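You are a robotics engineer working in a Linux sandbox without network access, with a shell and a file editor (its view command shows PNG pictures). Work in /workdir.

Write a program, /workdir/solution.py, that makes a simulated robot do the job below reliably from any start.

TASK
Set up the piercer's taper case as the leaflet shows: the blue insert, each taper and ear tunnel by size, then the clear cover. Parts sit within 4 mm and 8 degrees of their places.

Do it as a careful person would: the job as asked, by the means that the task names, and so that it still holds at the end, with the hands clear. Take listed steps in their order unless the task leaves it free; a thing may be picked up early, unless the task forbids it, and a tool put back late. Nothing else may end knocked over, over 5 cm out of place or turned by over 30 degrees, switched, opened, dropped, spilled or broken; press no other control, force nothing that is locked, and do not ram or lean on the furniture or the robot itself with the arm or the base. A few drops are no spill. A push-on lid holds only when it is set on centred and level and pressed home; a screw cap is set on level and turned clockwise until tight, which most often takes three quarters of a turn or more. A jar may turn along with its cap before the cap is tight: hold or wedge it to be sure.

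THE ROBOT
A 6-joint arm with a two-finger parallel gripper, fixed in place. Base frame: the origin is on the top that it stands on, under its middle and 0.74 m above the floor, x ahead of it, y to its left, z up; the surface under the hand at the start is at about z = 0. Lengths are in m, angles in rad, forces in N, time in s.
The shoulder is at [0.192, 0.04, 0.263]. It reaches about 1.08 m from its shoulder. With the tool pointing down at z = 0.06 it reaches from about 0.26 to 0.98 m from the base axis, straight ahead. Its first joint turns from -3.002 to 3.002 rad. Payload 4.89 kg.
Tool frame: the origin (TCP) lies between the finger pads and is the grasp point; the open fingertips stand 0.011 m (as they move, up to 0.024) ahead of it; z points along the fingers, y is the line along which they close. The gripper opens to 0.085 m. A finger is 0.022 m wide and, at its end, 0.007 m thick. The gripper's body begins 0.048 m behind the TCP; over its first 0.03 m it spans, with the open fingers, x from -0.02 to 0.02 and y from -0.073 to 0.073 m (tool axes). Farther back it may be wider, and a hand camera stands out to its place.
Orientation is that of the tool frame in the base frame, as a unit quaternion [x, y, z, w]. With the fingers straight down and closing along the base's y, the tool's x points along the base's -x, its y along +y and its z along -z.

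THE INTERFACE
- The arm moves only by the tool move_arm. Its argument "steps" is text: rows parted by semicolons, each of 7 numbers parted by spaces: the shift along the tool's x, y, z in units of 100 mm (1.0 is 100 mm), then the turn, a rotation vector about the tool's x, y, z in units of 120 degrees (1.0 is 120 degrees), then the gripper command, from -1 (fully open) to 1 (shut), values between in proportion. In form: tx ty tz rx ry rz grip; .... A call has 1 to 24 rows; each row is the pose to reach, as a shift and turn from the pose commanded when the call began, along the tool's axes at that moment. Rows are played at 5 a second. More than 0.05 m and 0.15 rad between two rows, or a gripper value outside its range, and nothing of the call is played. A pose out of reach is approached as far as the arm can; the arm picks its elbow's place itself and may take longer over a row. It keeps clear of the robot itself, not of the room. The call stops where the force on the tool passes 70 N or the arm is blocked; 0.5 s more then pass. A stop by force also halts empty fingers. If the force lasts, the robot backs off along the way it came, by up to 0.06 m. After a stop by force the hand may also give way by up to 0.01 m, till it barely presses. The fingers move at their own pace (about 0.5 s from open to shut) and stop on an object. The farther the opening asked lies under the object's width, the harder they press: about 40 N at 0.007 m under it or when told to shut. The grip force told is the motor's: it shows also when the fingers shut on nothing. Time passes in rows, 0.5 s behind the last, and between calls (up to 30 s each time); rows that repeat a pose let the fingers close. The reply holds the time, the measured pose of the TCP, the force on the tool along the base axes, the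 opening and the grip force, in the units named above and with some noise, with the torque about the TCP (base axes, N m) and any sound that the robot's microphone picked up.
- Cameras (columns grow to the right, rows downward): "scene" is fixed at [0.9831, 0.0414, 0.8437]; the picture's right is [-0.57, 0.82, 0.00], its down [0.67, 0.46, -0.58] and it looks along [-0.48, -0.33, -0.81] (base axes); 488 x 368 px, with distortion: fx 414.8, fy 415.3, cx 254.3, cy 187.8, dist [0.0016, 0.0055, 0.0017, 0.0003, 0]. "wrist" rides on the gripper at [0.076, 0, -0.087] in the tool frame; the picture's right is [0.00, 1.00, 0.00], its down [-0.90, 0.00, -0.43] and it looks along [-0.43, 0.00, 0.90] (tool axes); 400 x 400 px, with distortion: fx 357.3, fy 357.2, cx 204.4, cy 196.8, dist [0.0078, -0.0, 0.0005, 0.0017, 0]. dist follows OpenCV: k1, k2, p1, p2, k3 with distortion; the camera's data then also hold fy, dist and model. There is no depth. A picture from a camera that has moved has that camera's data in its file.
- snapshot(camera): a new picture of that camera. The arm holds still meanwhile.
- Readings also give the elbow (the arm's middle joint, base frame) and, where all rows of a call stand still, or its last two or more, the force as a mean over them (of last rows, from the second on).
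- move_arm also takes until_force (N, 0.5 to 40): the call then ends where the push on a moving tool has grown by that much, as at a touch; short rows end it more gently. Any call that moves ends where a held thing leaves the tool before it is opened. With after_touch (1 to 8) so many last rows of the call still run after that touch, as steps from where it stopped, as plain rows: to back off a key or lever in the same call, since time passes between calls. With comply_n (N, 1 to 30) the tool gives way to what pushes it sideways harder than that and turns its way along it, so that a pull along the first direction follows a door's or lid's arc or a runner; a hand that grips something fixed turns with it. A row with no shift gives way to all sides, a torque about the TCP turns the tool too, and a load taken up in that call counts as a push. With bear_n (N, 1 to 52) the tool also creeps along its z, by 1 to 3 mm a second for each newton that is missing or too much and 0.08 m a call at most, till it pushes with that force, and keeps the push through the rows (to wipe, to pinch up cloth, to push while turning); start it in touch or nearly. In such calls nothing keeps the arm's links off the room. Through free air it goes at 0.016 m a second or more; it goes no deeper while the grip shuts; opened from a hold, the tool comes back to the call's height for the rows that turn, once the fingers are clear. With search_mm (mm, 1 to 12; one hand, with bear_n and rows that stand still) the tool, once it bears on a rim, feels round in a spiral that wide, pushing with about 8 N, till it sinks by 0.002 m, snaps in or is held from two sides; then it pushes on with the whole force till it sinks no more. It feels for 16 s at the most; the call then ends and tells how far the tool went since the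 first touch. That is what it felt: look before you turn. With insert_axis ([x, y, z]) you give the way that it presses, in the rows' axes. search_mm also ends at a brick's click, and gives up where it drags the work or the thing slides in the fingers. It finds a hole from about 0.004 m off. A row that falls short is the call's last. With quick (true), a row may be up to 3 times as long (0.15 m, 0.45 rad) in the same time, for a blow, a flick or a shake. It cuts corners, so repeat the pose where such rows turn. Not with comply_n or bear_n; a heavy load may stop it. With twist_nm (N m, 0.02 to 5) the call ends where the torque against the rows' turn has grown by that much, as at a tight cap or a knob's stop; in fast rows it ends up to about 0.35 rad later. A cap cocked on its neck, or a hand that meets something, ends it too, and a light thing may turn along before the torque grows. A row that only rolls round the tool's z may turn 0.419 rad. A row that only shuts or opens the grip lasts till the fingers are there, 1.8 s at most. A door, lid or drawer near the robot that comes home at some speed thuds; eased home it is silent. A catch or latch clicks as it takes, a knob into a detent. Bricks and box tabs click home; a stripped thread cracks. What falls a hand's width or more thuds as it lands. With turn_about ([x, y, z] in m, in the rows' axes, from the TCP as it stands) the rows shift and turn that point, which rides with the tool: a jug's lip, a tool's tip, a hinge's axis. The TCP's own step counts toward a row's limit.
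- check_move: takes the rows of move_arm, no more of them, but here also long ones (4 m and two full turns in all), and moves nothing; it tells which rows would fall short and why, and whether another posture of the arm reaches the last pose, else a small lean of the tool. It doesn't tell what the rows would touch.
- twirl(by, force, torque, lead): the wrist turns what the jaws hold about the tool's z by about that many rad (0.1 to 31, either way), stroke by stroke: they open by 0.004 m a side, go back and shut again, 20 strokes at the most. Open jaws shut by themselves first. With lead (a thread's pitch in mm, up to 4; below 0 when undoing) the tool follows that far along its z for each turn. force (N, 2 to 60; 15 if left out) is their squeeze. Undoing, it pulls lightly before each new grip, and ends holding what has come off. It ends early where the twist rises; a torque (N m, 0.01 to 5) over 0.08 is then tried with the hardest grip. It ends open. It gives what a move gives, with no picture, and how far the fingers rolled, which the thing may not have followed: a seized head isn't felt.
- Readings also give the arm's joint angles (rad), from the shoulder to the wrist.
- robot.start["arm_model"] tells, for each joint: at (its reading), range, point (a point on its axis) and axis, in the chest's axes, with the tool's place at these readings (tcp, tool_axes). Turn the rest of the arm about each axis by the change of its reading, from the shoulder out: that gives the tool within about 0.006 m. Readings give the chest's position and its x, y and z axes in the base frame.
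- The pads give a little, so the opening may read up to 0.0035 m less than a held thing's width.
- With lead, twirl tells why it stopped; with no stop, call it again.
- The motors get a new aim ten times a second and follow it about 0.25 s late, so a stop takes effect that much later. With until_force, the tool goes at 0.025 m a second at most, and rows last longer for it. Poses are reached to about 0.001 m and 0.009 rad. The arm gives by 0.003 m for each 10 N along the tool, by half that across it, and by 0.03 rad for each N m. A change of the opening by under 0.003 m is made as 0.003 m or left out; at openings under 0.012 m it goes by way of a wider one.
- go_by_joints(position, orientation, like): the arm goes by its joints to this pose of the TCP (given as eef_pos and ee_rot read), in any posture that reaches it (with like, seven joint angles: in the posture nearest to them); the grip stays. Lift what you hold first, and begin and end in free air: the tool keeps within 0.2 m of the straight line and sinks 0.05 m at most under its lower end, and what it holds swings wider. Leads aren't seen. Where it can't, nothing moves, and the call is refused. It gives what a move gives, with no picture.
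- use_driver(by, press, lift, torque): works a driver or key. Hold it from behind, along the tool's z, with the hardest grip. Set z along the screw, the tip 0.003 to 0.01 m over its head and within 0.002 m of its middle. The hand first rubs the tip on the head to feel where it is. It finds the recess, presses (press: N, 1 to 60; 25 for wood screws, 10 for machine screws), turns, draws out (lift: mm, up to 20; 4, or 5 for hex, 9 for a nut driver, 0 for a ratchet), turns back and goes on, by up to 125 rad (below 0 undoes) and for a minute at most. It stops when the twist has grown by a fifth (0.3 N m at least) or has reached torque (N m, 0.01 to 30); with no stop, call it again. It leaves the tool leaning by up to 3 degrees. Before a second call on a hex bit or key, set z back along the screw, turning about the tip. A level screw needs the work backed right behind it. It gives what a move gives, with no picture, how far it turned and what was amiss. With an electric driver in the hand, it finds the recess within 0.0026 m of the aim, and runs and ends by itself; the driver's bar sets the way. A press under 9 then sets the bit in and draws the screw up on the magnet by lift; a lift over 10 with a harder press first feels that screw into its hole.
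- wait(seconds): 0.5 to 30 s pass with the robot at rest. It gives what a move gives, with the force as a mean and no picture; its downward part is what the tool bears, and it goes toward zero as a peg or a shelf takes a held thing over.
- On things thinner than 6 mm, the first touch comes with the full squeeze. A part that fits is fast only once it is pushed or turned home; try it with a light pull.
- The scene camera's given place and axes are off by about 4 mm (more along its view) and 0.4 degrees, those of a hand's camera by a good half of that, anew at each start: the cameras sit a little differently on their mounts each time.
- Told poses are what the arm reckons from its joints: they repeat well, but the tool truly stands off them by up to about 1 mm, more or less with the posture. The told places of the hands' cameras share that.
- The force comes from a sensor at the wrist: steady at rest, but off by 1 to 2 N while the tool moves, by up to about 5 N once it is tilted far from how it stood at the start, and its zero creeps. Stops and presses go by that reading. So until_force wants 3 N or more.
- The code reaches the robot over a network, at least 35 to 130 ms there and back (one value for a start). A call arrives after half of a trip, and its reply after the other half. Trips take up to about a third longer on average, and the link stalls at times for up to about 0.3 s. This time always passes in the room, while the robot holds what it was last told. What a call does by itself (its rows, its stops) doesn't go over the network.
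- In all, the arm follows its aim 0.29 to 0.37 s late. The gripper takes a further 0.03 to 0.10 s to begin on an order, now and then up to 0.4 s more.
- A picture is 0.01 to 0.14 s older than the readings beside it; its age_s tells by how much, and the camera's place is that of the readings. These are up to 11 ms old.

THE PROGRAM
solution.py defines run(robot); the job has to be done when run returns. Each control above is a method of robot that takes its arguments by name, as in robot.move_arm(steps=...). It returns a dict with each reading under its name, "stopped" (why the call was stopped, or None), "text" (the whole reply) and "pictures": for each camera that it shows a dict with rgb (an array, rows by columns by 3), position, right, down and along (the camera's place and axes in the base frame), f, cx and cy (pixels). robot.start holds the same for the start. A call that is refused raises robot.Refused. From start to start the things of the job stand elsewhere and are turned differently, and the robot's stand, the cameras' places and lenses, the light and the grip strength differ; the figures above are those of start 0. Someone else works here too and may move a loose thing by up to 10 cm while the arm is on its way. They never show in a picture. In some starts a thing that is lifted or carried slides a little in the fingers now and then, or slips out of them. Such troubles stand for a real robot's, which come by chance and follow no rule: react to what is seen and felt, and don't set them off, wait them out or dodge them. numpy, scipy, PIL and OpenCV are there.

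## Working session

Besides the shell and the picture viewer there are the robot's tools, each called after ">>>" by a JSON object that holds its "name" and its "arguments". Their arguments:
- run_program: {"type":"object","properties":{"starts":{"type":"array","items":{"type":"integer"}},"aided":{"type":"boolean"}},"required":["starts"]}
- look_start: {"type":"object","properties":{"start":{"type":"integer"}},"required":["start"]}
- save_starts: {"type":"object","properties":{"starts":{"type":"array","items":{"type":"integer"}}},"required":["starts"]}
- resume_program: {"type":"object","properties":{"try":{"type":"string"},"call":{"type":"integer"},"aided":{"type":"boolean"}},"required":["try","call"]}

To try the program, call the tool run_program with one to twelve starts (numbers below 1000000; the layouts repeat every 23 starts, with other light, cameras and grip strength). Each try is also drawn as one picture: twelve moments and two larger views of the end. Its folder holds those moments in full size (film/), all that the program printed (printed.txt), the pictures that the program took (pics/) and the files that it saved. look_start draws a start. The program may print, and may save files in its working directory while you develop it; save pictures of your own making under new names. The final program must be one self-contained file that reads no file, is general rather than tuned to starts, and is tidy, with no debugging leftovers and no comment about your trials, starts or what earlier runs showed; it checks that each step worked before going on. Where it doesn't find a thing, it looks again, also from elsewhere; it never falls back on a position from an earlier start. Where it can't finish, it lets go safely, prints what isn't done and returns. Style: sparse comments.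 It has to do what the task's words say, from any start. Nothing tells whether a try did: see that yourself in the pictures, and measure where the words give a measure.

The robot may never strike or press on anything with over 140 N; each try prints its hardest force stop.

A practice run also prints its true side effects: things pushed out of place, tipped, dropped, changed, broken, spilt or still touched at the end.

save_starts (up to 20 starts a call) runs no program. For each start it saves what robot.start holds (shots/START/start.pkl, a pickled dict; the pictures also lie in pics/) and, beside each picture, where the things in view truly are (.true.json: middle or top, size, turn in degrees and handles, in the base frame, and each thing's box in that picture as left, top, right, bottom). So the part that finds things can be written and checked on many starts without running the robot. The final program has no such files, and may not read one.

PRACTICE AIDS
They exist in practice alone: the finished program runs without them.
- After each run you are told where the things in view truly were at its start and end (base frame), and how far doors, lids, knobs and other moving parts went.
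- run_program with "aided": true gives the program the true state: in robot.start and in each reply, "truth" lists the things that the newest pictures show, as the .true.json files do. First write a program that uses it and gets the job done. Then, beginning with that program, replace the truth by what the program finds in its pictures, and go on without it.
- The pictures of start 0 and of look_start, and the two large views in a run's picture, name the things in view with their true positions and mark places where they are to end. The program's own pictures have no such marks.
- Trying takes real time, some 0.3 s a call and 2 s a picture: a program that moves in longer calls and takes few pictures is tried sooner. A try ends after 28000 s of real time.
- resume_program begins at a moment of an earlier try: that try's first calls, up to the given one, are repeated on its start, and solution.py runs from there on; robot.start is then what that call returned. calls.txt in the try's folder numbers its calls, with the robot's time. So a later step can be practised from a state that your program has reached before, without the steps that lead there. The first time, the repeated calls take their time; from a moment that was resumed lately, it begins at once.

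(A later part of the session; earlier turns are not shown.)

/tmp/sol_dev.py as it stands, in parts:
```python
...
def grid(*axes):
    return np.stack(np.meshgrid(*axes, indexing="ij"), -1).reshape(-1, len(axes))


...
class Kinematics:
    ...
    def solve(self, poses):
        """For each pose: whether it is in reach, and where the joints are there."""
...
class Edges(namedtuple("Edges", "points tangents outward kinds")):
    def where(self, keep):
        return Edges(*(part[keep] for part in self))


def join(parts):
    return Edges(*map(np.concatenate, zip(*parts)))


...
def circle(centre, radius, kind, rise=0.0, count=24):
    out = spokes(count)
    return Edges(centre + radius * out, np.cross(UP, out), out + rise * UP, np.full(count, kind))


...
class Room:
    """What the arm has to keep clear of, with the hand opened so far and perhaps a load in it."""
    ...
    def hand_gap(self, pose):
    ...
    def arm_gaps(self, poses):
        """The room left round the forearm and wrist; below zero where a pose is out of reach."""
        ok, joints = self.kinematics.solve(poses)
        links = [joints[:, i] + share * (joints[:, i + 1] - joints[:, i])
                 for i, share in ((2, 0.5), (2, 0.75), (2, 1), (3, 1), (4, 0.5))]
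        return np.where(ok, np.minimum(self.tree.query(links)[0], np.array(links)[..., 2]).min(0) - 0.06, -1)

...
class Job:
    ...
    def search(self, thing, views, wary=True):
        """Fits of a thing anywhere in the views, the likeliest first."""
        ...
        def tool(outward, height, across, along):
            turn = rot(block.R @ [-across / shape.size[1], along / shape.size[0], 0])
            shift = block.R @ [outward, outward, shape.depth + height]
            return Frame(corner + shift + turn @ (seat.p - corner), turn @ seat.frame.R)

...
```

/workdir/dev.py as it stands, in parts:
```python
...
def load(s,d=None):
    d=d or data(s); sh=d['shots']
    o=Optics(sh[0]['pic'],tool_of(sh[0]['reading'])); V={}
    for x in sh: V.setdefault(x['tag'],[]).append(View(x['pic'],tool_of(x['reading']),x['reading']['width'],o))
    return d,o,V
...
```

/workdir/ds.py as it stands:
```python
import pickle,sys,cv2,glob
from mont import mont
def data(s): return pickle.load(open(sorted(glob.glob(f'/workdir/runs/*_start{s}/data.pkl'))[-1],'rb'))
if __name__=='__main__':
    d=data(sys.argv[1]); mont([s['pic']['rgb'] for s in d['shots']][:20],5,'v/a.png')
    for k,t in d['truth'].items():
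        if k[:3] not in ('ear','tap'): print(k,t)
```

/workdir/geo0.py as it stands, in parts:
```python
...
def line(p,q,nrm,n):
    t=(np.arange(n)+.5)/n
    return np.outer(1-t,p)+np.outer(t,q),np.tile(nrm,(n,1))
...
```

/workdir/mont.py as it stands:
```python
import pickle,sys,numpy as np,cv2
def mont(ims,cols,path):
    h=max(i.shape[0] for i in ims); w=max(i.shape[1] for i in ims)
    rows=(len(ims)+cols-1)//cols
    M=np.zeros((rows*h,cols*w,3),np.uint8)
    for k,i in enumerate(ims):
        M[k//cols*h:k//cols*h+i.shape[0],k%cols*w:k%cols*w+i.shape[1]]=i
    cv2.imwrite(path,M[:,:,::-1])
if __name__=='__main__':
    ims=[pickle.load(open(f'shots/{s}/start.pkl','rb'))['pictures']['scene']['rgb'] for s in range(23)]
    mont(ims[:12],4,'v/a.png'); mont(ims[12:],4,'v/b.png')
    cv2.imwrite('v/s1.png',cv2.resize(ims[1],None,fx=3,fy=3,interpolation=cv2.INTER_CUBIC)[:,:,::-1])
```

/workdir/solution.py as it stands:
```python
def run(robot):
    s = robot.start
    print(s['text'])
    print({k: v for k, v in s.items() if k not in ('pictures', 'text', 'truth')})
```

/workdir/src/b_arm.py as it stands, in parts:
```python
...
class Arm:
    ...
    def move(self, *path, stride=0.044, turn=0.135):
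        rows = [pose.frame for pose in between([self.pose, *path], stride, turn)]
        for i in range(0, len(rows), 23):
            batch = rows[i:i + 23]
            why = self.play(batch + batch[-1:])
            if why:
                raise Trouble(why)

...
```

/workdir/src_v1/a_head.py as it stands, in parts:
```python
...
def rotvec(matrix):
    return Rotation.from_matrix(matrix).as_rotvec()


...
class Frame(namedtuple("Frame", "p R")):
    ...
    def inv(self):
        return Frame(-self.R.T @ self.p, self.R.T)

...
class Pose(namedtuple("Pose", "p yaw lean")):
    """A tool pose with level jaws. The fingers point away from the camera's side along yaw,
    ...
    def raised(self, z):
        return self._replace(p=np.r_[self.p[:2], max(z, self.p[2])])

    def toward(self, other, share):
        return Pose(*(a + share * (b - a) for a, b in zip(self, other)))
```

```bash
cd /workdir && cp /tmp/sol_dev.py solution.py; sed -n 1,42p runs/015_start2/log.txt | cut -c1-200; grep -n "search" runs/015_start6/log.txt | cut -c1-200
```

```text
[0] take_stock t=0.0 cpu=0
[0]  survey t=0.0 cpu=0
[23]  search leaflet q 0.49 (807.1,-507.5,132.5) yaw -172.6 tilt 0.0 err [ 1.1 -0.5 -0.5] true yaw -173.0 tilt 0 cpu=4
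[23]  search case q 0.48 (691.2,-197.8,7.0) yaw -179.9 tilt 0.0 err [-0.8  0.2 -0. ] true yaw -180.0 tilt 0 cpu=6
[33]  calibrated True [   1.   -29.8 -109.8] (692.1,-198.4,7.0) yaw -179.7 tilt 0.0 err [ 0.1 -0.4 -0. ] true yaw -180.0 tilt 0
[33]  search leaflet q 0.49 (808.1,-508.2,132.5) yaw -172.6 tilt 0.0 err [ 2.1 -1.2 -0.5] true yaw -173.0 tilt 0 cpu=12
[33]   settle insert q 0.91 (721.4,-336.4,7.5) yaw 176.9 tilt 0.0 err [ 0.4 -0.4 -0.5] true yaw 177.0 tilt 0
[33]   settle insert q 0.64 (755.5,-338.9,7.5) yaw 175.8 tilt 9.4 err [34.5 -2.9 -0.5] true yaw 177.0 tilt 0
[33]   settle insert q 0.70 (686.1,-334.5,7.5) yaw 176.9 tilt 0.0 err [-34.9   1.5  -0.5] true yaw 177.0 tilt 0
[33]  search insert q 0.91 (721.4,-336.4,7.5) yaw 176.9 tilt 0.0 err [ 0.4 -0.4 -0.5] true yaw 177.0 tilt 0 cpu=16
[33]  search board q 0.91 (439.5,-218.1,3.0) yaw -0.9 tilt 0.0 err [ 0.5 -1.1  0. ] true yaw 179.0 tilt 0 cpu=17
[33]  search rack q 0.45 (953.2,-254.8,3.0) yaw 36.2 tilt 0.0 err [ 1.2  0.2 -6. ] true yaw -144.0 tilt 0 cpu=19
[33]   settle cover q 0.59 (383.3,-377.5,58.0) yaw 159.8 tilt 0.0 err [ 0.3 -1.5  0. ] true yaw 160.0 tilt 0
[33]   settle cover q 0.31 (403.7,-384.9,58.0) yaw 159.6 tilt 0.0 err [20.7 -8.9  0. ] true yaw 160.0 tilt 0
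[33]   settle cover q 0.28 (359.2,-368.4,58.0) yaw 159.7 tilt 0.0 err [-23.8   7.6   0. ] true yaw 160.0 tilt 0
[33]  search cover q 0.59 (383.3,-377.5,58.0) yaw 159.8 tilt 0.0 err [ 0.3 -1.5  0. ] true yaw 160.0 tilt 0 cpu=21
[33]  search 10 mm ear tunnel q 0.69 (438.4,-245.1,14.0) tilt 0 err [-0.6 -1.1  0. ] true tilt 0 cpu=22
[33]  search 12 mm ear tunnel q 0.62 (493.8,-192.9,14.0) tilt 0 err [-0.2 -1.9  0. ] true tilt 0 cpu=22
[33]  search 14 mm ear tunnel q 0.78 (434.4,-35.4,8.0) tilt 0 err [-0.6 -0.4  0. ] true tilt 0 cpu=23
[33]  search 16 mm ear tunnel q 0.43 (14.3,-287.2,9.4) tilt 81 err [-363.7  -71.2   -4.6] true tilt 0 cpu=24
[33]  search 18 mm ear tunnel q 0.79 (493.2,-245.7,14.0) tilt 0 err [ 0.2 -0.7  0. ] true tilt 0 cpu=25
[33]  search 10 mm taper q 0.24 (935.2,-232.1,40.6) tilt 0 err [ 0.2 -0.1 -0.4] true tilt 0 cpu=27
[33]  search 12 mm taper q 0.39 (925.5,-312.3,40.1) tilt 3 err [ 0.5 -0.3 -1.9] true tilt 0 cpu=27
[33]  search 14 mm taper q 0.19 (1013.8,-245.1,43.4) tilt 0 err [-1.2 -0.1 -0.6] true tilt 0 cpu=30
[33]  search 16 mm taper q 0.36 (979.8,-198.7,44.8) tilt 0 err [-0.2  0.3 -0.2] true tilt 0 cpu=32
[33]  search 18 mm taper q 0.42 (969.5,-278.6,46.2) tilt 0 err [-0.5  0.4 -0.8] true tilt 0 cpu=33
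[33]  search 20 mm ear tunnel q 0.77 (574.5,-17.0,8.0) tilt 0 err [-0.5 -1.   0. ] true tilt 0 cpu=34
[33]  search 20 mm taper q 0.51 (896.5,-20.1,41.6) tilt 0 err [ 0.5 -0.1 -0.4] true tilt 0 cpu=34
[39]   settle 20 mm taper q 0.47 (896.3,-20.1,41.6) tilt 0 err [ 0.3 -0.1 -0.4] true tilt 0
[39]  located 20 mm taper (896.3,-20.1,41.6) tilt 0 err [ 0.3 -0.1 -0.4] true tilt 0
[39] install insert t=88.1 cpu=35
[45]   settle insert q 0.90 (721.1,-336.6,7.5) yaw 176.9 tilt 0.0 err [ 0.1 -0.6 -0.5] true yaw 177.0 tilt 0
[45]  located insert (721.1,-336.6,7.5) yaw 176.9 tilt 0.0 err [ 0.1 -0.6 -0.5] true yaw 177.0 tilt 0
[45]  pick insert t=99.2 cpu=35
[45]   chose (721.1,-336.6,29.5) yaw -3 lean 0 gap 21.6
[48]   track insert True q 0.89 (721.3,-336.0,7.5) yaw 176.9 tilt 0.0 err [ 0.3 -0.  -0.5] true yaw 177.0 tilt 0
[50]   feel False off [-0.1 -0.5 -0.1] mrad [-0.1 -2.   2.4] F [-0.2, -0.1, 0.3] T [0.01, -0.03, 0.01]
[51]   opening 0.0 -> 38.1 42.1
[52]  place insert t=111.1 cpu=36
[52]   chose (691.7,-220.4,33.9) yaw 0 lean -0 gap 6.5
[54]   hold q 0.60 [-0.5  0.2 30. ] lean -0.3 w 38.1 (692.6,-220.5,134.9) yaw -179.7 tilt 0.1 err [ 0.6 -0.5 -0.1] true yaw -180.0 tilt 0
[54]   track case True q 0.77 (692.1,-198.2,7.0) yaw -179.8 tilt 0.0 err [ 0.1 -0.2 -0. ] true yaw -180.0 tilt 0
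3:[22]  search leaflet q 0.49 (810.3,-458.4,132.5) yaw -174.7 tilt 0.0 err [-1.7  0.6 -0.5] true yaw -175.0 tilt 0 cpu=4
4:[22]  search case q 0.56 (597.4,-155.4,7.0) yaw -180.0 tilt 0.0 err [-2.6  1.6 -0. ] true yaw 180.0 tilt 0 cpu=6
6:[32]  search leaflet q 0.50 (816.0,-458.9,132.5) yaw -174.7 tilt 0.0 err [ 4.   0.1 -0.5] true yaw -175.0 tilt 0 cpu=13
10:[32]  search insert q 0.91 (613.9,-278.5,7.5) yaw -163.8 tilt 0.0 err [ 0.9  0.5 -0.5] true yaw -164.0 tilt 0 cpu=16
11:[32]  search board q 0.76 (354.7,-132.1,3.0) yaw -0.1 tilt 0.0 err [0.7 0.9 0. ] true yaw -180.0 tilt 0 cpu=18
12:[32]  search rack q 0.50 (879.7,-229.0,3.0) yaw 162.6 tilt 0.0 err [ 1.7  1.  -6. ] true yaw 163.0 tilt 0 cpu=19
16:[32]  search cover q 0.60 (278.1,-350.0,58.0) yaw 174.6 tilt 0.0 err [ 0.1 -0.  -0. ] true yaw -5.0 tilt 0 cpu=21
17:[32]  search 10 mm ear tunnel q 0.62 (334.7,-168.9,14.0) tilt 0 err [0.7 0.1 0. ] true tilt 0 cpu=22
18:[32]  search 12 mm ear tunnel q 0.80 (509.9,-32.0,8.0) tilt 0 err [ 0.9 -0.   0. ] true tilt 0 cpu=23
19:[32]  search 14 mm ear tunnel q 0.51 (192.7,-170.4,8.0) tilt 0 err [-0.3  0.6  0. ] true tilt 0 cpu=24
20:[32]  search 16 mm ear tunnel q 0.69 (299.3,-183.5,14.0) tilt 0 err [0.3 0.5 0. ] true tilt 0 cpu=25
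21:[32]  search 18 mm ear tunnel q 0.60 (409.6,-190.2,11.8) tilt 27 err [ 0.6  0.8 -0.2] true tilt 27 cpu=25
22:[32]  search 10 mm taper q 0.27 (887.2,-200.5,40.6) tilt 0 err [ 0.2  1.5 -0.4] true tilt 0 cpu=29
23:[32]  search 12 mm taper q 0.37 (816.8,-240.1,42.0) tilt 0 err [0.8 0.9 0. ] true tilt 0 cpu=29
24:[32]  search 14 mm taper q 0.33 (923.3,-273.2,43.4) tilt 0 err [ 0.3  0.8 -0.6] true tilt 0 cpu=34
25:[32]  search 16 mm taper q 0.45 (940.5,-217.4,44.8) tilt 0 err [ 0.5  1.6 -0.2] true tilt 0 cpu=34
26:[32]  search 18 mm taper q 0.51 (870.1,-256.2,46.2) tilt 0 err [ 1.1  0.8 -0.8] true tilt 0 cpu=34
27:[32]  search 20 mm ear tunnel q 0.70 (374.9,-102.1,14.0) tilt 0 err [0.9 0.9 0. ] true tilt 0 cpu=36
28:[32]  search 20 mm taper q 0.48 (772.2,19.6,41.6) tilt 0 err [ 1.2  0.6 -0.4] true tilt 0 cpu=36
117:[163]  search 14 mm taper q 0.70 (745.6,-212.0,11.3) tilt 84 err [ 0.6  1.  -0.7] true tilt 82 cpu=46
383:[529]  search insert q 0.60 (599.4,-180.0,11.5) yaw -0.1 tilt 0.0 err [ 1.4  0.  -0.5] true yaw 180.0 tilt 0 cpu=75
385:[535]  search insert q 0.43 (575.3,-179.9,11.5) yaw -0.1 tilt 0.0 err [-22.7   0.1  -0.5] true yaw 180.0 tilt 0 cpu=75
387:[541]  search insert q 0.41 (639.7,-180.0,11.5) yaw -0.2 tilt 0.0 err [41.7 -0.  -0.5] true yaw 180.0 tilt 0 cpu=76
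393:[569]  search insert q 0.53 (598.8,-181.2,11.5) yaw 0.4 tilt 0.0 err [ 0.8 -1.2 -0.5] true yaw 180.0 tilt 0 cpu=80
395:[575]  search insert q 0.39 (567.5,-181.5,11.5) yaw -179.3 tilt 0.0 err [-30.5  -1.5  -0.5] true yaw 180.0 tilt 0 cpu=80
397:[581]  search insert q 0.36 (640.6,-180.8,11.5) yaw 0.5 tilt 0.0 err [42.6 -0.8 -0.5] true yaw 180.0 tilt 0 cpu=81
403:[609]  search insert q 0.61 (599.6,-180.1,11.5) yaw -0.4 tilt 0.0 err [ 1.6 -0.1 -0.5] true yaw 180.0 tilt 0 cpu=85
405:[615]  search insert q 0.52 (574.7,-179.9,11.5) yaw -0.4 tilt 0.0 err [-23.3   0.1  -0.5] true yaw 180.0 tilt 0 cpu=86
407:[621]  search insert q 0.40 (640.3,-180.3,11.5) yaw -0.3 tilt 0.0 err [42.3 -0.3 -0.5] true yaw 180.0 tilt 0 cpu=87
```

View /workdir/runs/016_start2/film.png

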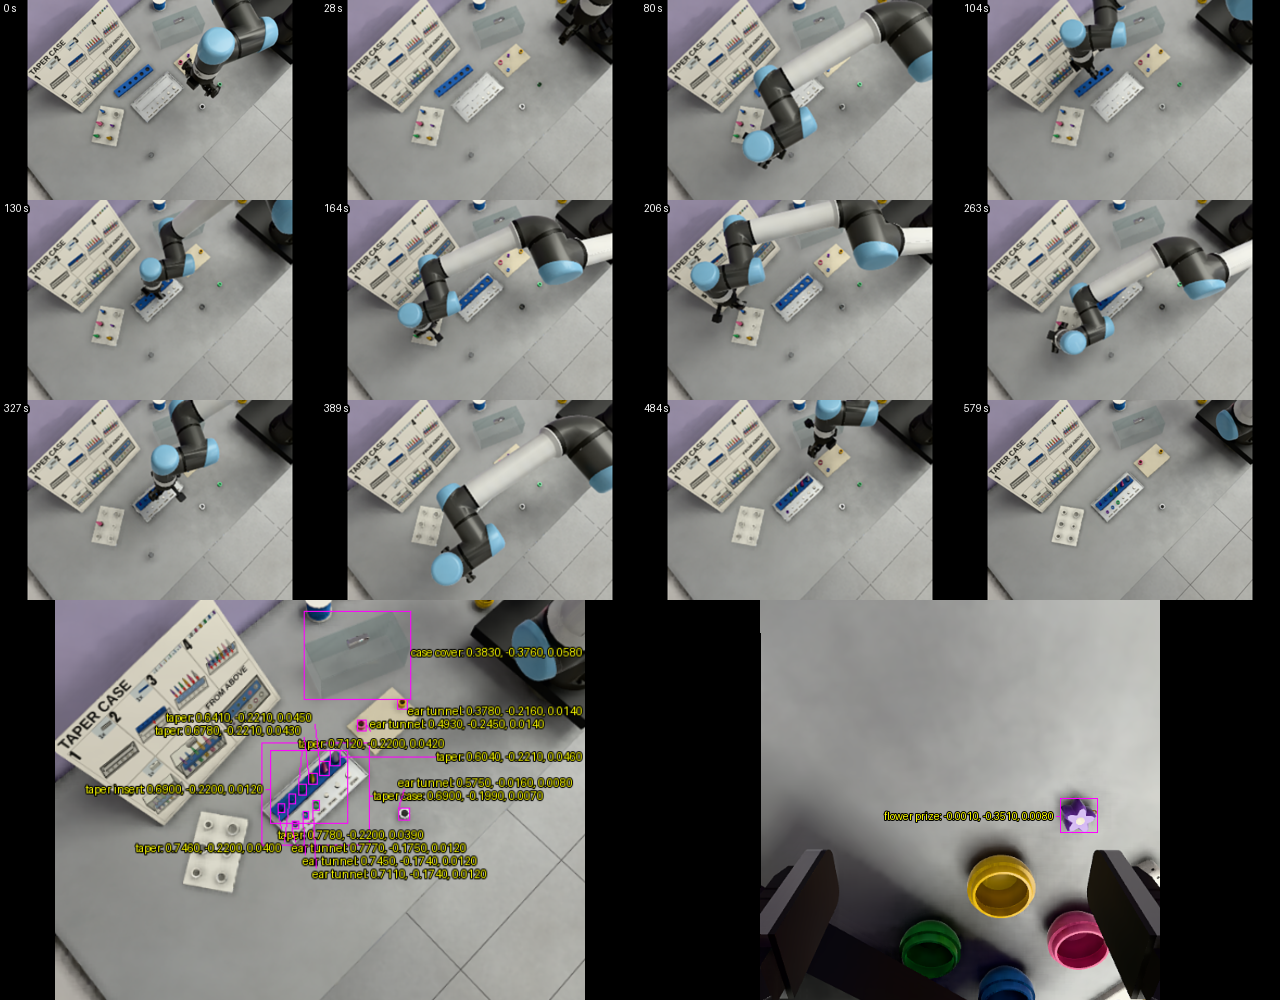

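```bash
cd /workdir && cat src/a_head.py src/b_arm.py > solution.py && cat >> solution.py <<'EOF'

import pickle
def run(robot):
    arm = Arm(robot); rng = np.random.default_rng(1); out = []
    def text(frames):
        rows = [arm.tool.inv() @ f for f in frames]
        return ";".join(" ".join(f"{v:.6f}" for v in np.r_[row.p * 10, rotvec(row.R) / np.radians(120), -1]) for row in rows)
    arm.move(Pose(np.array([0.45, -0.25, 0.3]), -0.8, 0))
    for k in range(700):
        a = rng.uniform(-1.9, 1.0); z = rng.uniform(0.02, 0.42); lean = rng.choice([0, 0, rng.uniform(-0.6, 0.6)])
        d = np.array([np.cos(a), np.sin(a), 0]); yaw = a - 0.4 + rng.uniform(-2.7, 2.7)
        far = Pose(np.array([0.06, 0, z]) + 0.46 * d, yaw, lean); near = Pose(np.array([0.06, 0, z]) + 0.16 * d, yaw, lean)
        start = arm.pose
        poses = [start.toward(far.raised(0.3), s) for s in (0.34, 0.67, 1)] + [far.toward(near, s) for s in np.linspace(0, 1, 21)]
        try: r = robot.check_move(steps=text([p.frame for p in poses])); t = r['text']
        except robot.Refused as e: t = 'REFUSED ' + str(e); r = {}
        if k < 3: print(r)
        out.append(([tuple(p) for p in poses], t))
    pickle.dump((out, {k: v for k, v in robot.start.items() if k != 'pictures'}), open('reach.pkl', 'wb'))
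EOF
```

```text
(no output)
```

>>> {"name": "run_program", "arguments": {"starts": [0], "aided": true}}

```text
start 0: the program ran to its end; ended at 78 s after 701 calls; force stops 0; side effects: none; picture: runs/017_start0/film.png
truly, at the start (base frame, m): taper case middle [0.568, -0.205, 0.007], turned 174.0 degrees; taper insert middle [0.553, -0.331, 0.008], turned 173.0 degrees; taper middle [0.826, -0.278, 0.041], turned 180.0 degrees; ear tunnel middle [0.316, -0.253, 0.014], turned 177.0 degrees; taper middle [0.77, -0.336, 0.042], turned 180.0 degrees; ear tunnel middle [0.391, -0.222, 0.014], turned 112.0 degrees; taper middle [0.882, -0.336, 0.044], turned 180.0 degrees; ear tunnel middle [0.256, -0.073, 0.008], turned -42.0 degrees; taper middle [0.882, -0.278, 0.045], turned 180.0 degrees; ear tunnel middle [0.253, -0.284, 0.011], turned -114.0 degrees; taper middle [0.826, -0.336, 0.047], turned 180.0 degrees; ear tunnel middle [0.398, -0.136, 0.008], turned -43.0 degrees; taper middle [0.607, -0.085, 0.042], turned 74.0 degrees; ear tunnel middle [0.431, -0.056, 0.008], turned -114.0 degrees; case cover middle [0.269, -0.367, 0.058], turned 179.0 degrees; twine reel middle [0.19, -0.56, 0.03], turned 130.0 degrees
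truly, at the end (base frame, m): taper case middle [0.568, -0.205, 0.007], turned 174.0 degrees; taper insert middle [0.553, -0.331, 0.008], turned 173.0 degrees; taper middle [0.826, -0.278, 0.041], turned 180.0 degrees; ear tunnel middle [0.316, -0.253, 0.014], turned 177.0 degrees; taper middle [0.77, -0.336, 0.042], turned 180.0 degrees; ear tunnel middle [0.391, -0.222, 0.014], turned 112.0 degrees; taper middle [0.882, -0.336, 0.044], turned 180.0 degrees; ear tunnel middle [0.256, -0.073, 0.008], turned -42.0 degrees; taper middle [0.882, -0.278, 0.045], turned 180.0 degrees; ear tunnel middle [0.253, -0.284, 0.011], turned -114.0 degrees; taper middle [0.826, -0.336, 0.047], turned 180.0 degrees; ear tunnel middle [0.398, -0.136, 0.008], turned -43.0 degrees; taper middle [0.607, -0.085, 0.042], turned 74.0 degrees; ear tunnel middle [0.431, -0.056, 0.008], turned -114.0 degrees; case cover middle [0.269, -0.367, 0.058], turned 179.0 degrees; drip board middle [0.317, -0.226, 0.003], turned 177.0 degrees
2, 23, 24 (row 3: the arm would meet the robot's body; short by 0.162 m and 0.035 rad; no clear posture reaches the last pose from here; it does with the tool turned by [0.157, 0.209, 0.0] rad about the base axes)", 'truth': [{'name': 'taper case', 'centre': [0.568, -0.205, 0.007], 'size': [0.242, 0.116, 0.014], 'yaw': 174.0, 'tilt': 0, 'foot_top_z': [0.0, 0.014]}, {'name': 'taper insert', 'centre': [0.553, -0.331, 0.008], 'size': [0.214, 0.038, 0.015], 'yaw': 173.0, 'tilt': 0, 'foot_top_z': [0.0, 0.015]}, {'name': 'taper', 'centre': [0.826, -0.278, 0.041], 'size': [0.012, 0.012, 0.07], 'yaw': 180.0, 'tilt': 0, 'foot_top_z': [0.006, 0.076]}, {'name': 'ear tunnel', 'centre': [0.316, -0.253, 0.014], 'size': [0.014, 0.013, 0.016], 'yaw': 177.0, 'tilt': 0, 'foot_top_z':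 [0.006, 0.022]}, {'name': 'taper', 'centre': [0.77, -0.336, 0.042], 'size': [0.014, 0.014, 0.073], 'yaw': 180.0, 'tilt': 0, 'foot_top_z': [0.006, 0.079]}, {'name': 'ear tunnel', 'centre': [0.391, -0.222, 0.014], 'size': [0.016, 0.015, 0.016], 'yaw': 112.0, 'tilt': 0, 'foot_top_z': [0.006, 0.022]}, {'name': 'taper', 'centre': [0.882, -0.336, 0.044], 'size': [0.016, 0.016, 0.076], 'yaw': 180.0, 'tilt': 0, 'foot_top_z': [0.006, 0.082]}, {'name': 'ear tunnel', 'centre': [0.256, -0.073, 0.008], 'size': [0.018, 0.017, 0.016], 'yaw': -42.0, 'tilt': 0, 'foot_top_z': [0.0, 0.016]}, {'name': 'taper', 'centre': [0.882, -0.278, 0.045], 'size': [0.018, 0.018, 0.078], 'yaw': 180.0, 'tilt': 0, 'foot_top_z': [0.006, 0.084]}, {'name': 'ear tunnel', 'centre': [0.253, -0.284, 0.011], 'size': [0.02, 0.019, 0.016], 'yaw': -114.0, 'tilt': 22, 'foot_top_z': [-0.001, 0.023]}, {'name': 'taper', 'centre': [0.826, -0.336, 0.047], 'size': [0.02, 0.02, 0.081], 'yaw': 180.0, 'tilt': 0, 'foot_top_z': [0.006, 0.087]}, {'name': 'ear tunnel', 'centre': [0.398, -0.136, 0.008], 'size': [0.022, 0.021, 0.016], 'yaw': -43.0, 'tilt': 0, 'foot_top_z': [0.0, 0.016]}, {'name': 'taper', 'centre': [0.607, -0.085, 0.042], 'size': [0.022, 0.022, 0.084], 'yaw': 74.0, 'tilt': 0, 'foot_top_z': [0.0, 0.084]}, {'name': 'ear tunnel', 'centre': [0.431, -0.056, 0.008], 'size': [0.024, 0.022, 0.016], 'yaw': -114.0, 'tilt': 0, 'foot_top_z': [0.0, 0.016]}, {'name': 'case cover', 'centre': [0.269, -0.367, 0.058], 'size': [0.233, 0.107, 0.116], 'yaw': 179.0, 'tilt': 0, 'foot_top_z': [0.0, 0.116]}, {'name': 'drip board', 'centre': [0.317, -0.226, 0.003], 'size': [0.16, 0.104, 0.006], 'yaw': 177.0, 'tilt': 0, 'foot_top_z': [0.0, 0.006]}], 'pictures': {}}
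```

```bash
cd /workdir && cp /tmp/sol_dev.py solution.py; cat > t14.py <<'EOF'
from dev import *
import re,collections
out,st=pickle.load(open('runs/017_start0/reach.pkl','rb'))
for p,t in out[:4]: print(t[:600]); print('--')
c=collections.Counter(re.sub(r'[\d.,\- ]+',' ',(re.search(r'\(row.*?;',t) or re.search('.*',t)).group(0)) for p,t in out)
print(c)
EOF
python3 t14.py
```

```text
every row is in reach
--
every row is in reach
--
would fall short: row 3, 4, 5, 6, 7, 8, 9, 10, 11, 12, 13, 14, 15, 16, 17, 18, 19, 20, 21, 22, 23, 24 (row 3: the arm would meet the robot's body; short by 0.162 m and 0.035 rad; no clear posture reaches the last pose from here; it does with the tool turned by [0.157, 0.209, 0.0] rad about the base axes)
--
would fall short: row 21, 22, 23, 24 (row 21: the arm would meet the robot's body; short by 0.013 m and 0.0 rad; no clear posture reaches the last pose from here; it does with the tool turned by [0.192, 0.489, 0.0] rad about the base axes)
--
Counter({"(row : the arm would meet the robot's body;": 516, 'every row is in reach': 134, '(row : joint at its end ( is at the shoulder);': 45, "(row : the arm can't take that pose from this posture;": 5})
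```

```bash
cd /workdir && cat > t14.py <<'EOF'
from dev import *
import re,collections
import matplotlib; matplotlib.use('Agg'); import matplotlib.pyplot as plt
out,st=pickle.load(open('runs/017_start0/reach.pkl','rb'))
K=Kinematics(st)
B=[];OK=[]
for p,t in out:
    P=[Pose(*x) for x in p]
    m=re.search(r'\(row (\d+): (.*?); short by ([\d.]+) m',t)
    if not m: OK+=P[3:]; continue
    k=int(m.group(1))
    if k>4:
        OK+=P[3:k-1]
        if 'body' in m.group(2): B.append((P[k-2],P[k-1]))
    else: print(k,m.group(2),m.group(3),P[2].p*1e3,np.degrees([P[2].yaw,P[2].lean])) if len(B)<40 else 0
pickle.dump(([tuple(map(tuple,b)) for b in B],[tuple(o) for o in OK]),open('cache/reach.pkl','wb'))
mid=[a.toward(b,.5) for a,b in B]
ok,J=K.solve(mid); print(len(B),ok.mean())
tcp=np.array([m.p for m in mid])
fig,ax=plt.subplots(2,4,figsize=(20,11))
for a,(n,X) in zip(ax.flat,[('tcp',tcp),('j3',J[:,3]),('j4',J[:,4]),('j5',J[:,5])]):
    s=a.scatter(X[:,0],X[:,1],c=X[:,2],s=18,cmap='jet'); a.set_aspect('equal'); a.set_title(n); plt.colorbar(s,ax=a); a.grid()
for a,(n,X) in zip(ax[1],[('tcp',tcp),('j3',J[:,3]),('j4',J[:,4]),('j5',J[:,5])]):
    s=a.scatter(np.hypot(X[:,0]-.06,X[:,1]),X[:,2],c=np.arctan2(X[:,1],X[:,0]-.06),s=18,cmap='jet'); a.set_title(n); plt.colorbar(s,ax=a); a.grid()
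plt.tight_layout(); plt.savefig('m.png',dpi=75)
EOF
python3 t14.py
```

```text
Traceback (most recent call last):
  File "/workdir/t14.py", line 3, in <module>
    import matplotlib; matplotlib.use('Agg'); import matplotlib.pyplot as plt
    ^^^^^^^^^^^^^^^^^
ModuleNotFoundError: No module named 'matplotlib'
```

```bash
cd /workdir && cat > t14.py <<'EOF'
from dev import *
import re,collections
out,st=pickle.load(open('runs/017_start0/reach.pkl','rb'))
K=Kinematics(st)
B=[];OK=[]
for p,t in out:
    P=[Pose(*x) for x in p]
    m=re.search(r'\(row (\d+): (.*?); short by ([\d.]+) m',t)
    if not m: OK+=P[3:]; continue
    k=int(m.group(1))
    if k>4:
        OK+=P[3:k-1]
        if 'body' in m.group(2): B.append((P[k-2],P[k-1]))
    else: print(k,m.group(2),m.group(3),P[2].p*1e3,np.degrees([P[2].yaw,P[2].lean])) if len(B)<40 else 0
pickle.dump(([tuple(map(tuple,b)) for b in B],[tuple(o) for o in OK]),open('cache/reach.pkl','wb'))
mid=[a.toward(b,.5) for a,b in B]
ok,J=K.solve(mid); print(len(B),ok.mean())
tcp=np.array([m.p for m in mid])
def sc(x,y,c,title,x0,y0,w=0.8,N=400):
    im=np.full((N,N,3),255,np.uint8); k=N/w
    for g in np.arange(-1,1,.1):
        cv2.line(im,(int((g-x0)*k),0),(int((g-x0)*k),N),(0,0,0) if abs(g)<1e-6 else (220,220,220)); cv2.line(im,(0,N-int((g-y0)*k)),(N,N-int((g-y0)*k)),(0,0,0) if abs(g)<1e-6 else (220,220,220))
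    col=cv2.applyColorMap(((c-c.min())/np.ptp(c)*255).astype(np.uint8)[:,None],cv2.COLORMAP_JET)[:,0,::-1]
    for a,b,cc in zip(x,y,col): cv2.circle(im,(int((a-x0)*k),N-int((b-y0)*k)),2,cc.tolist(),-1)
    cv2.putText(im,f'{title} c {c.min():.2f}..{c.max():.2f}',(5,15),0,.5,(0,0,0)); return im
L=[('tcp',tcp),('j3',J[:,3]),('j4',J[:,4]),('j5',J[:,5])]
ims=[sc(X[:,0],X[:,1],X[:,2],n,-.2,-.5) for n,X in L]+[sc(np.hypot(X[:,0]-.06,X[:,1]),X[:,2],np.arctan2(X[:,1],X[:,0]-.06),n,0,0) for n,X in L]
mont(ims,4,'m.png')
EOF
python3 t14.py
```

```text
3 the arm would meet the robot's body 0.162 [ -53.49 -445.78  321.41] [-37.96   2.62]
3 the arm would meet the robot's body 0.13 [ -37.86 -449.47  300.  ] [-81.48   0.  ]
3 joint 6 at its end (1 is at the shoulder) 0.014 [ 231.86 -426.69  327.41] [-226.27  -19.82]
3 the arm would meet the robot's body 0.057 [  11.49 -457.43  300.  ] [-232.61  -19.74]
3 the arm would meet the robot's body 0.168 [ -67.44 -442.    300.  ] [-195.38    0.  ]
3 the arm would meet the robot's body 0.153 [ -54.87 -445.43  300.  ] [-134.47    0.  ]
3 the arm would meet the robot's body 0.139 [ -45.28 -447.79  300.  ] [-231.79    0.  ]
3 joint 6 at its end (1 is at the shoulder) 0.035 [357.66 350.71 338.62] [162.51   0.  ]
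2 the arm would meet the robot's body 0.009 [ -59.86 -444.11  300.  ] [-253.77   -9.61]
3 joint 6 at its end (1 is at the shoulder) 0.031 [  18.07 -458.09  390.72] [-236.74    8.41]
3 the arm would meet the robot's body 0.145 [ -47.63 -447.23  342.97] [2.05 0.  ]
466 0.5214592274678111
```

View /workdir/m.png

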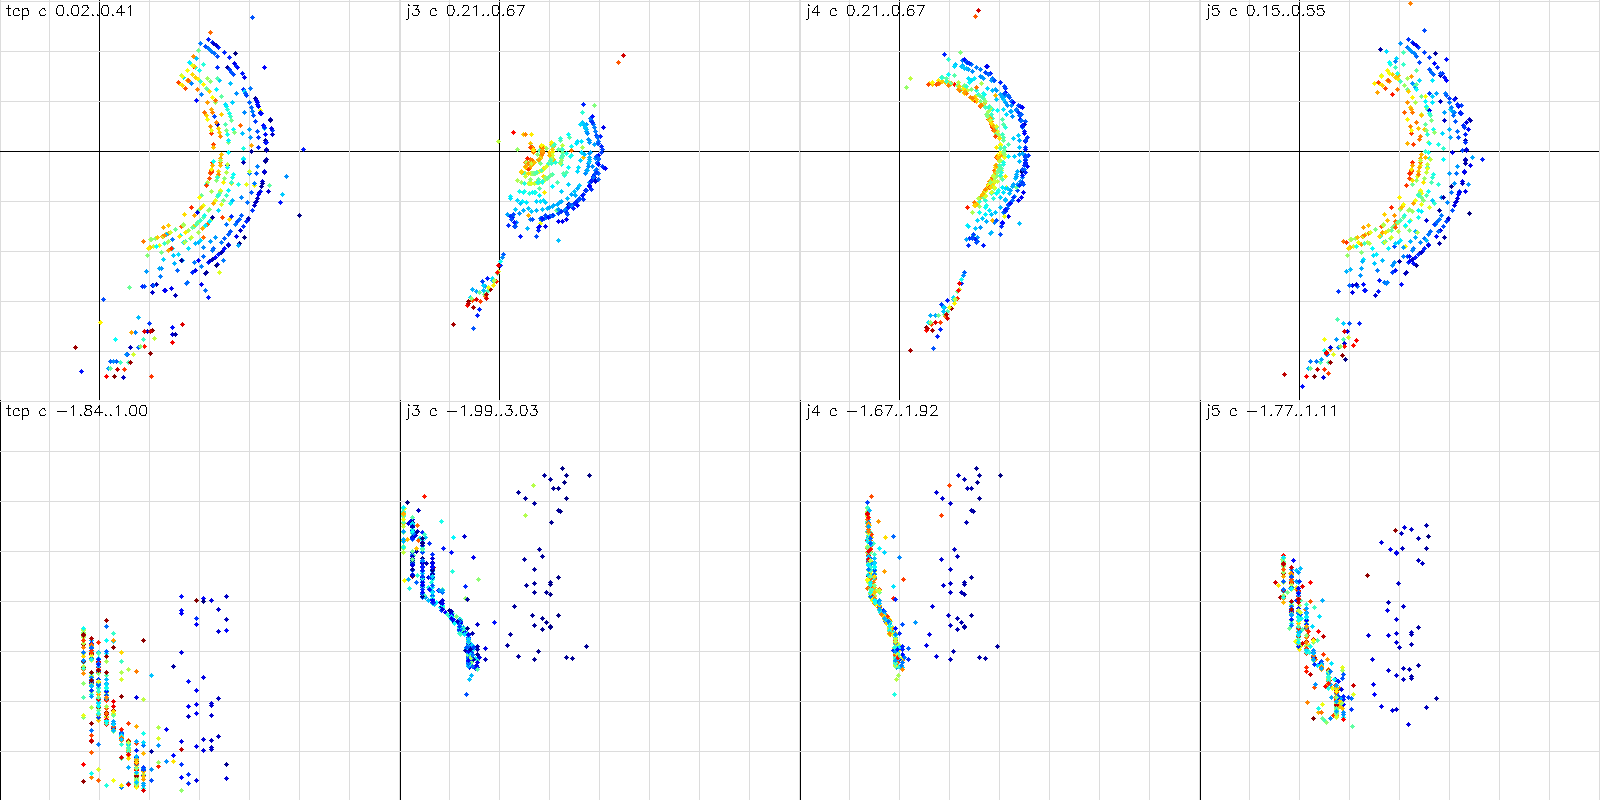

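```bash
cd /workdir && cat > t15.py <<'EOF'
from dev import *
out,st=pickle.load(open('runs/017_start0/reach.pkl','rb'))
B,OK=pickle.load(open('cache/reach.pkl','rb'))
K=Kinematics(st)
last=[Pose(*a) for a,b in B]; first=[Pose(*b) for a,b in B]
def Q(P):
    keep={}
    f=K.forward
    def g(q): keep['q']=q; return f(q)
    K.forward=g; ok,J=K.solve(P); K.forward=f
    return ok,J,keep['q']
ok,J,q=Q(first); ok0,J0,q0=Q(last)
far=np.hypot(J[:,3,0]-.06,J[:,3,1])>.2
print('family b q1 last ok / first bad'); print(np.c_[q0[far,0],q[far,0],q[far,1]][np.argsort(q[far,1])][::3].T)
r=np.hypot(J[:,3,0]-.06,J[:,3,1]); 
sel=ok&~far&(q[:,0]>-1.8)
print('accepted by my model but refused',sel.sum(),'of',len(sel))
room=Room(K,[],0.128,FULL_OPENING); g=room.arm_gaps(first); h=np.array([room.hand_gap(p) for p in first])
bad=sel&(g>0)&(h>0)
print('also with gaps',bad.sum())
for i in np.where(bad)[0][:70]: print(first[i].p*1e3,np.degrees([first[i].yaw,first[i].lean]).round(),q[i],f'r3 {r[i]*1e3:.0f} z3 {J[i,3,2]*1e3:.0f} gaps {g[i]*1e3:.0f} {h[i]*1e3:.0f}')
P=[Pose(*o) for o in OK]; ok,J,q=Q(P); print('ok poses',len(P),ok.mean(),'q1 min',np.sort(q[:,0])[:10],'elbow max',np.sort(q[:,2])[-5:])
EOF
python3 t15.py
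```

```text
family b q1 last ok / first bad
[[-1.86  0.78 -1.85 -1.93 -1.97 -1.94 -1.86 -1.86 -1.86 -1.93 -1.93 -1.92 -1.97 -1.98 -1.93 -1.89]
 [-1.88  0.77 -1.87 -1.94 -1.99 -1.95 -1.87 -1.87 -1.87 -1.94 -1.95 -1.93 -1.99 -1.99 -1.96 -1.9 ]
 [-0.39 -0.32 -0.24 -0.19 -0.17 -0.16 -0.15 -0.13 -0.05 -0.01  0.03  0.12  0.17  0.2   0.31  0.43]]
accepted by my model but refused 153 of 466
also with gaps 104
[ 167.16 -174.76  201.4 ] [-111.    0.] [-1.73 -0.87  2.68  1.81  1.57  0.21] r3 55 z3 443 gaps 1 23
[233.3  -77.9  224.36] [52.  0.] [-1.21 -1.    2.64  1.64  1.57 -2.11] r3 35 z3 466 gaps 33 14
[219.47  13.03 334.84] [75.  0.] [-0.91 -1.12  2.36  1.23  1.57 -2.23] r3 15 z3 577 gaps 119 11
[231.39  35.34 281.55] [30. -5.] [-0.53 -0.97  2.48  1.47  1.64 -1.04] r3 41 z3 527 gaps 75 14
[243.12  50.65 197.12] [-157.    0.] [-0.51 -0.98  2.71  1.73  1.57  2.23] r3 35 z3 439 gaps 3 40
[218.36 -22.88 342.41] [50.  0.] [-1.14 -1.11  2.34  1.22  1.57 -2.  ] r3 15 z3 585 gaps 130 21
[211.16 -52.45 329.56] [-8.  0.] [-1.33 -1.13  2.37  1.24  1.57 -1.2 ] r3 15 z3 572 gaps 119 38
[229.61  43.08 280.27] [-153.    0.] [-0.62 -1.08  2.5   1.42  1.57  2.04] r3 14 z3 522 gaps 68 27
[ 198.83 -106.54  294.08] [-209.    0.] [-1.53 -1.07  2.46  1.39  1.57  2.12] r3 14 z3 536 gaps 84 25
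[294.77  10.31 297.14] [-155.  -23.] [-1.28 -1.23  2.49  1.19  1.17  1.41] r3 29 z3 526 gaps 82 63
[186.9  161.   203.23] [-7.  0.] [ 0.19 -0.88  2.68  1.8   1.57  0.31] r3 56 z3 445 gaps 17 9
[185.92 142.28 279.54] [-113.    0.] [ 0.06 -0.99  2.5   1.5   1.57  2.04] r3 35 z3 522 gaps 71 23
[210.45 139.25 226.06] [15.  0.] [ 0.03 -0.9   2.62  1.72  1.57 -0.23] r3 56 z3 468 gaps 24 1
[ 191.18 -137.45  269.24] [-213.    0.] [-1.59 -1.    2.52  1.53  1.57  2.12] r3 35 z3 511 gaps 59 20
[240.09 -60.56 191.06] [103.   0.] [-1.11 -0.97  2.72  1.75  1.57 -2.9 ] r3 35 z3 433 gaps 15 14
[179.73 147.53 278.49] [93.  0.] [ 0.11 -1.    2.5   1.5   1.57 -1.52] r3 35 z3 521 gaps 71 10
[232.84  27.41 309.28] [25.  0.] [-0.72 -1.06  2.42  1.36  1.57 -1.16] r3 14 z3 551 gaps 98 34
[230.81 -83.22 185.48] [-102.    0.] [-1.24 -0.97  2.73  1.77  1.57  0.54] r3 35 z3 428 gaps 10 5
[215.68 -36.92 335.37] [-121.    0.] [-1.22 -1.12  2.36  1.24  1.57  0.89] r3 14 z3 577 gaps 124 12
[ 204.7  -145.21  221.59] [-151.    0.] [-1.5  -0.89  2.63  1.74  1.57  1.13] r3 56 z3 464 gaps 22 2
[240.21 -60.21 261.3 ] [78. 10.] [-1.27 -0.94  2.51  1.42  1.49 -2.64] r3 48 z3 515 gaps 68 13
[ 220.61 -101.51  295.35] [10.  0.] [-1.35 -0.99  2.46  1.47  1.57 -1.53] r3 35 z3 537 gaps 90 21
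[ 200.68 -127.71  200.09] [-198.    0.] [-1.52 -0.98  2.7   1.72  1.57  1.93] r3 35 z3 442 gaps 4 20
[224.12 -95.73 255.67] [-184.    0.] [-1.31 -1.    2.56  1.56  1.57  1.9 ] r3 35 z3 498 gaps 56 34
[ 199.83 -259.76   63.08] [-134.    0.] [-1.55  0.14  2.73  2.88  1.57  0.79] r3 163 z3 305 gaps 9 65
[234.43 -14.05 293.35] [2. 0.] [-0.95 -1.07  2.47  1.39  1.57 -0.99] r3 14 z3 535 gaps 87 19
[ 208.75 -141.06  321.63] [-11.  10.] [-1.78 -1.07  2.4   1.33  1.4  -1.59] r3 10 z3 561 gaps 105 29
[206.37 -64.61 167.8 ] [-60. -25.] [-1.23 -0.53  2.64  1.67  1.65 -0.16] r3 122 z3 429 gaps 22 4
[236.01 105.09 201.8 ] [-116.    0.] [-0.17 -0.87  2.68  1.81  1.57  1.86] r3 56 z3 444 gaps 2 31
[191.94 136.72 267.77] [-112.    0.] [ 0.02 -1.    2.53  1.53  1.57  1.98] r3 35 z3 510 gaps 59 19
[ 236.98 -103.46  250.51] [-173.    0.] [-1.24 -0.91  2.56  1.65  1.57  1.77] r3 56 z3 493 gaps 57 42
[261.88  35.62 216.4 ] [-95.   0.] [-0.54 -0.89  2.65  1.76  1.57  1.13] r3 56 z3 458 gaps 31 37
[241.34 -95.6  213.37] [-63.   0.] [-1.2  -0.89  2.65  1.77  1.57 -0.1 ] r3 55 z3 455 gaps 32 23
[245.65 -40.44 236.63] [-170.    0.] [-1.   -1.    2.61  1.61  1.57  1.98] r3 35 z3 479 gaps 44 49
[ 215.53 -133.55  227.8 ] [-10.   0.] [-1.42 -0.9   2.62  1.72  1.57 -1.26] r3 55 z3 470 gaps 31 3
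[200.6  127.79 266.67] [-28. -21.] [-0.23 -0.75  2.44  1.33  1.48  0.24] r3 99 z3 528 gaps 72 14
[230.6  -39.01 281.11] [-26.   0.] [-1.1  -1.08  2.5   1.42  1.57 -0.65] r3 14 z3 523 gaps 76 7
[183.08 163.94 361.4 ] [-93. -24.] [-0.92 -1.24  2.23  0.66  1.31  0.65] r3 76 z3 615 gaps 135 56
[214.38 -42.02 315.83] [-44.   0.] [-1.26 -1.14  2.41  1.26  1.57 -0.5 ] r3 15 z3 558 gaps 105 6
[236.43  70.53 236.89] [100.   0.] [-0.4  -1.    2.61  1.61  1.57 -2.15] r3 35 z3 479 gaps 29 11
[234.9   -5.91 286.74] [-19.   0.] [-0.91 -1.08  2.48  1.41  1.57 -0.57] r3 14 z3 529 gaps 80 13
[ 175.88 -169.11  204.83] [8. 0.] [-1.68 -0.88  2.67  1.8   1.57 -1.83] r3 55 z3 447 gaps 4 9
[229.96 139.69 198.42] [-107.   -5.] [-0.09 -0.88  2.7   1.83  1.48  1.77] r3 53 z3 438 gaps 0 27
[170.5  135.7  294.96] [73.  0.] [ 0.02 -1.07  2.46  1.39  1.57 -1.26] r3 14 z3 537 gaps 84 21
[270.43 -64.17 175.78] [-50.   0.] [-0.95 -0.73  2.73  2.    1.57 -0.08] r3 75 z3 418 gaps 8 34
[236.33  70.76 283.45] [71.  1.] [-0.44 -1.01  2.49  1.47  1.55 -1.69] r3 30 z3 526 gaps 72 10
[214.26 -42.47 326.27] [-130.    0.] [-1.26 -1.13  2.38  1.25  1.57  1.  ] r3 14 z3 568 gaps 115 9
[232.66 -28.51 250.63] [-72.   0.] [-1.04 -1.1   2.58  1.48  1.57  0.22] r3 14 z3 493 gaps 49 7
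[ 212.88 -136.57  225.21] [8. 0.] [-1.44 -0.9   2.62  1.73  1.57 -1.58] r3 55 z3 467 gaps 28 20
[253.58  67.48 189.68] [-48.   0.] [-0.38 -0.86  2.71  1.85  1.57  0.45] r3 56 z3 432 gaps 5 36
[202.12 167.94 180.52] [-2.  0.] [ 0.21 -0.74  2.71  1.98  1.57  0.26] r3 75 z3 423 gaps 11 29
[186.24 161.52 184.74] [117.   0.] [ 0.19 -0.85  2.72  1.87  1.57 -1.85] r3 55 z3 427 gaps 8 20
[ 253.28 -133.68  279.04] [48. 31.] [-1.68 -0.67  2.41  1.29  1.27 -2.59] r3 123 z3 531 gaps 83 33
[300.87 -66.93 262.91] [-33.  26.] [-1.13 -1.28  2.7   1.82  1.34 -0.5 ] r3 21 z3 442 gaps 20 12
[233.67 -21.56 306.07] [-175.    0.] [-1.   -1.06  2.43  1.37  1.57  2.06] r3 14 z3 548 gaps 99 53
[331.95 -66.66 202.12] [-152.  -34.] [-1.44 -0.87  2.73  1.64  1.02  1.16] r3 52 z3 426 gaps 16 40
[ 165.03 -176.05  235.77] [-211.    0.] [-1.75 -0.9   2.6   1.69  1.57  1.93] r3 56 z3 478 gaps 29 30
[ 166.97 -157.03  269.5 ] [-21.   0.] [-1.76 -1.    2.52  1.52  1.57 -1.39] r3 35 z3 512 gaps 56 7
[229.13 -44.94 309.06] [-190.    0.] [-1.13 -1.06  2.42  1.36  1.57  2.19] r3 14 z3 551 gaps 102 50
[251.98  71.9  188.1 ] [-109.    0.] [-0.35 -0.85  2.71  1.86  1.57  1.54] r3 56 z3 430 gaps 3 26
[ 200.57 -149.22  295.17] [-24.   7.] [-1.73 -1.05  2.47  1.45  1.46 -1.31] r3 19 z3 532 gaps 79 9
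[ 190.28 -138.3   203.37] [-220.    0.] [-1.6  -0.98  2.69  1.71  1.57  2.24] r3 35 z3 445 gaps 2 22
[ 142.56 -171.12  113.96] [-205.   33.] [-1.31 -0.07  2.65  2.18  1.99  2.37] r3 180 z3 356 gaps 22 30
[217.63 -27.45 294.28] [-35.   0.] [-1.17 -1.16  2.46  1.3   1.57 -0.56] r3 15 z3 536 gaps 85 10
[ 254.98 -101.9   171.15] [-132.  -15.] [-1.46 -0.77  2.72  1.77  1.37  0.82] r3 69 z3 423 gaps 7 22
[285.67 -65.56 256.19] [-127.  -23.] [-1.35 -0.82  2.51  1.42  1.27  0.82] r3 79 z3 506 gaps 65 44
[ 178.21 -167.49  243.56] [-23.   0.] [-1.67 -0.91  2.58  1.67  1.57 -1.27] r3 55 z3 486 gaps 36 16
[192.35 194.19 208.35] [134.  22.] [-0.03 -0.7   2.6   1.62  1.3  -2.4 ] r3 96 z3 461 gaps 26 30
[216.35  34.   337.59] [-111.    0.] [-0.78 -1.12  2.35  1.23  1.57  1.15] r3 14 z3 580 gaps 119 12
[183.92 163.31 288.36] [-65.  -8.] [-0.   -0.98  2.46  1.42  1.45  1.13] r3 38 z3 534 gaps 81 16
ok poses 9950 0.9692462311557789 q1 min [-2.83 -2.54 -2.45 -2.41 -2.4  -2.39 -2.39 -2.33 -2.33 -2.32] elbow max [2.79 2.79 2.79 2.79 2.79]
```

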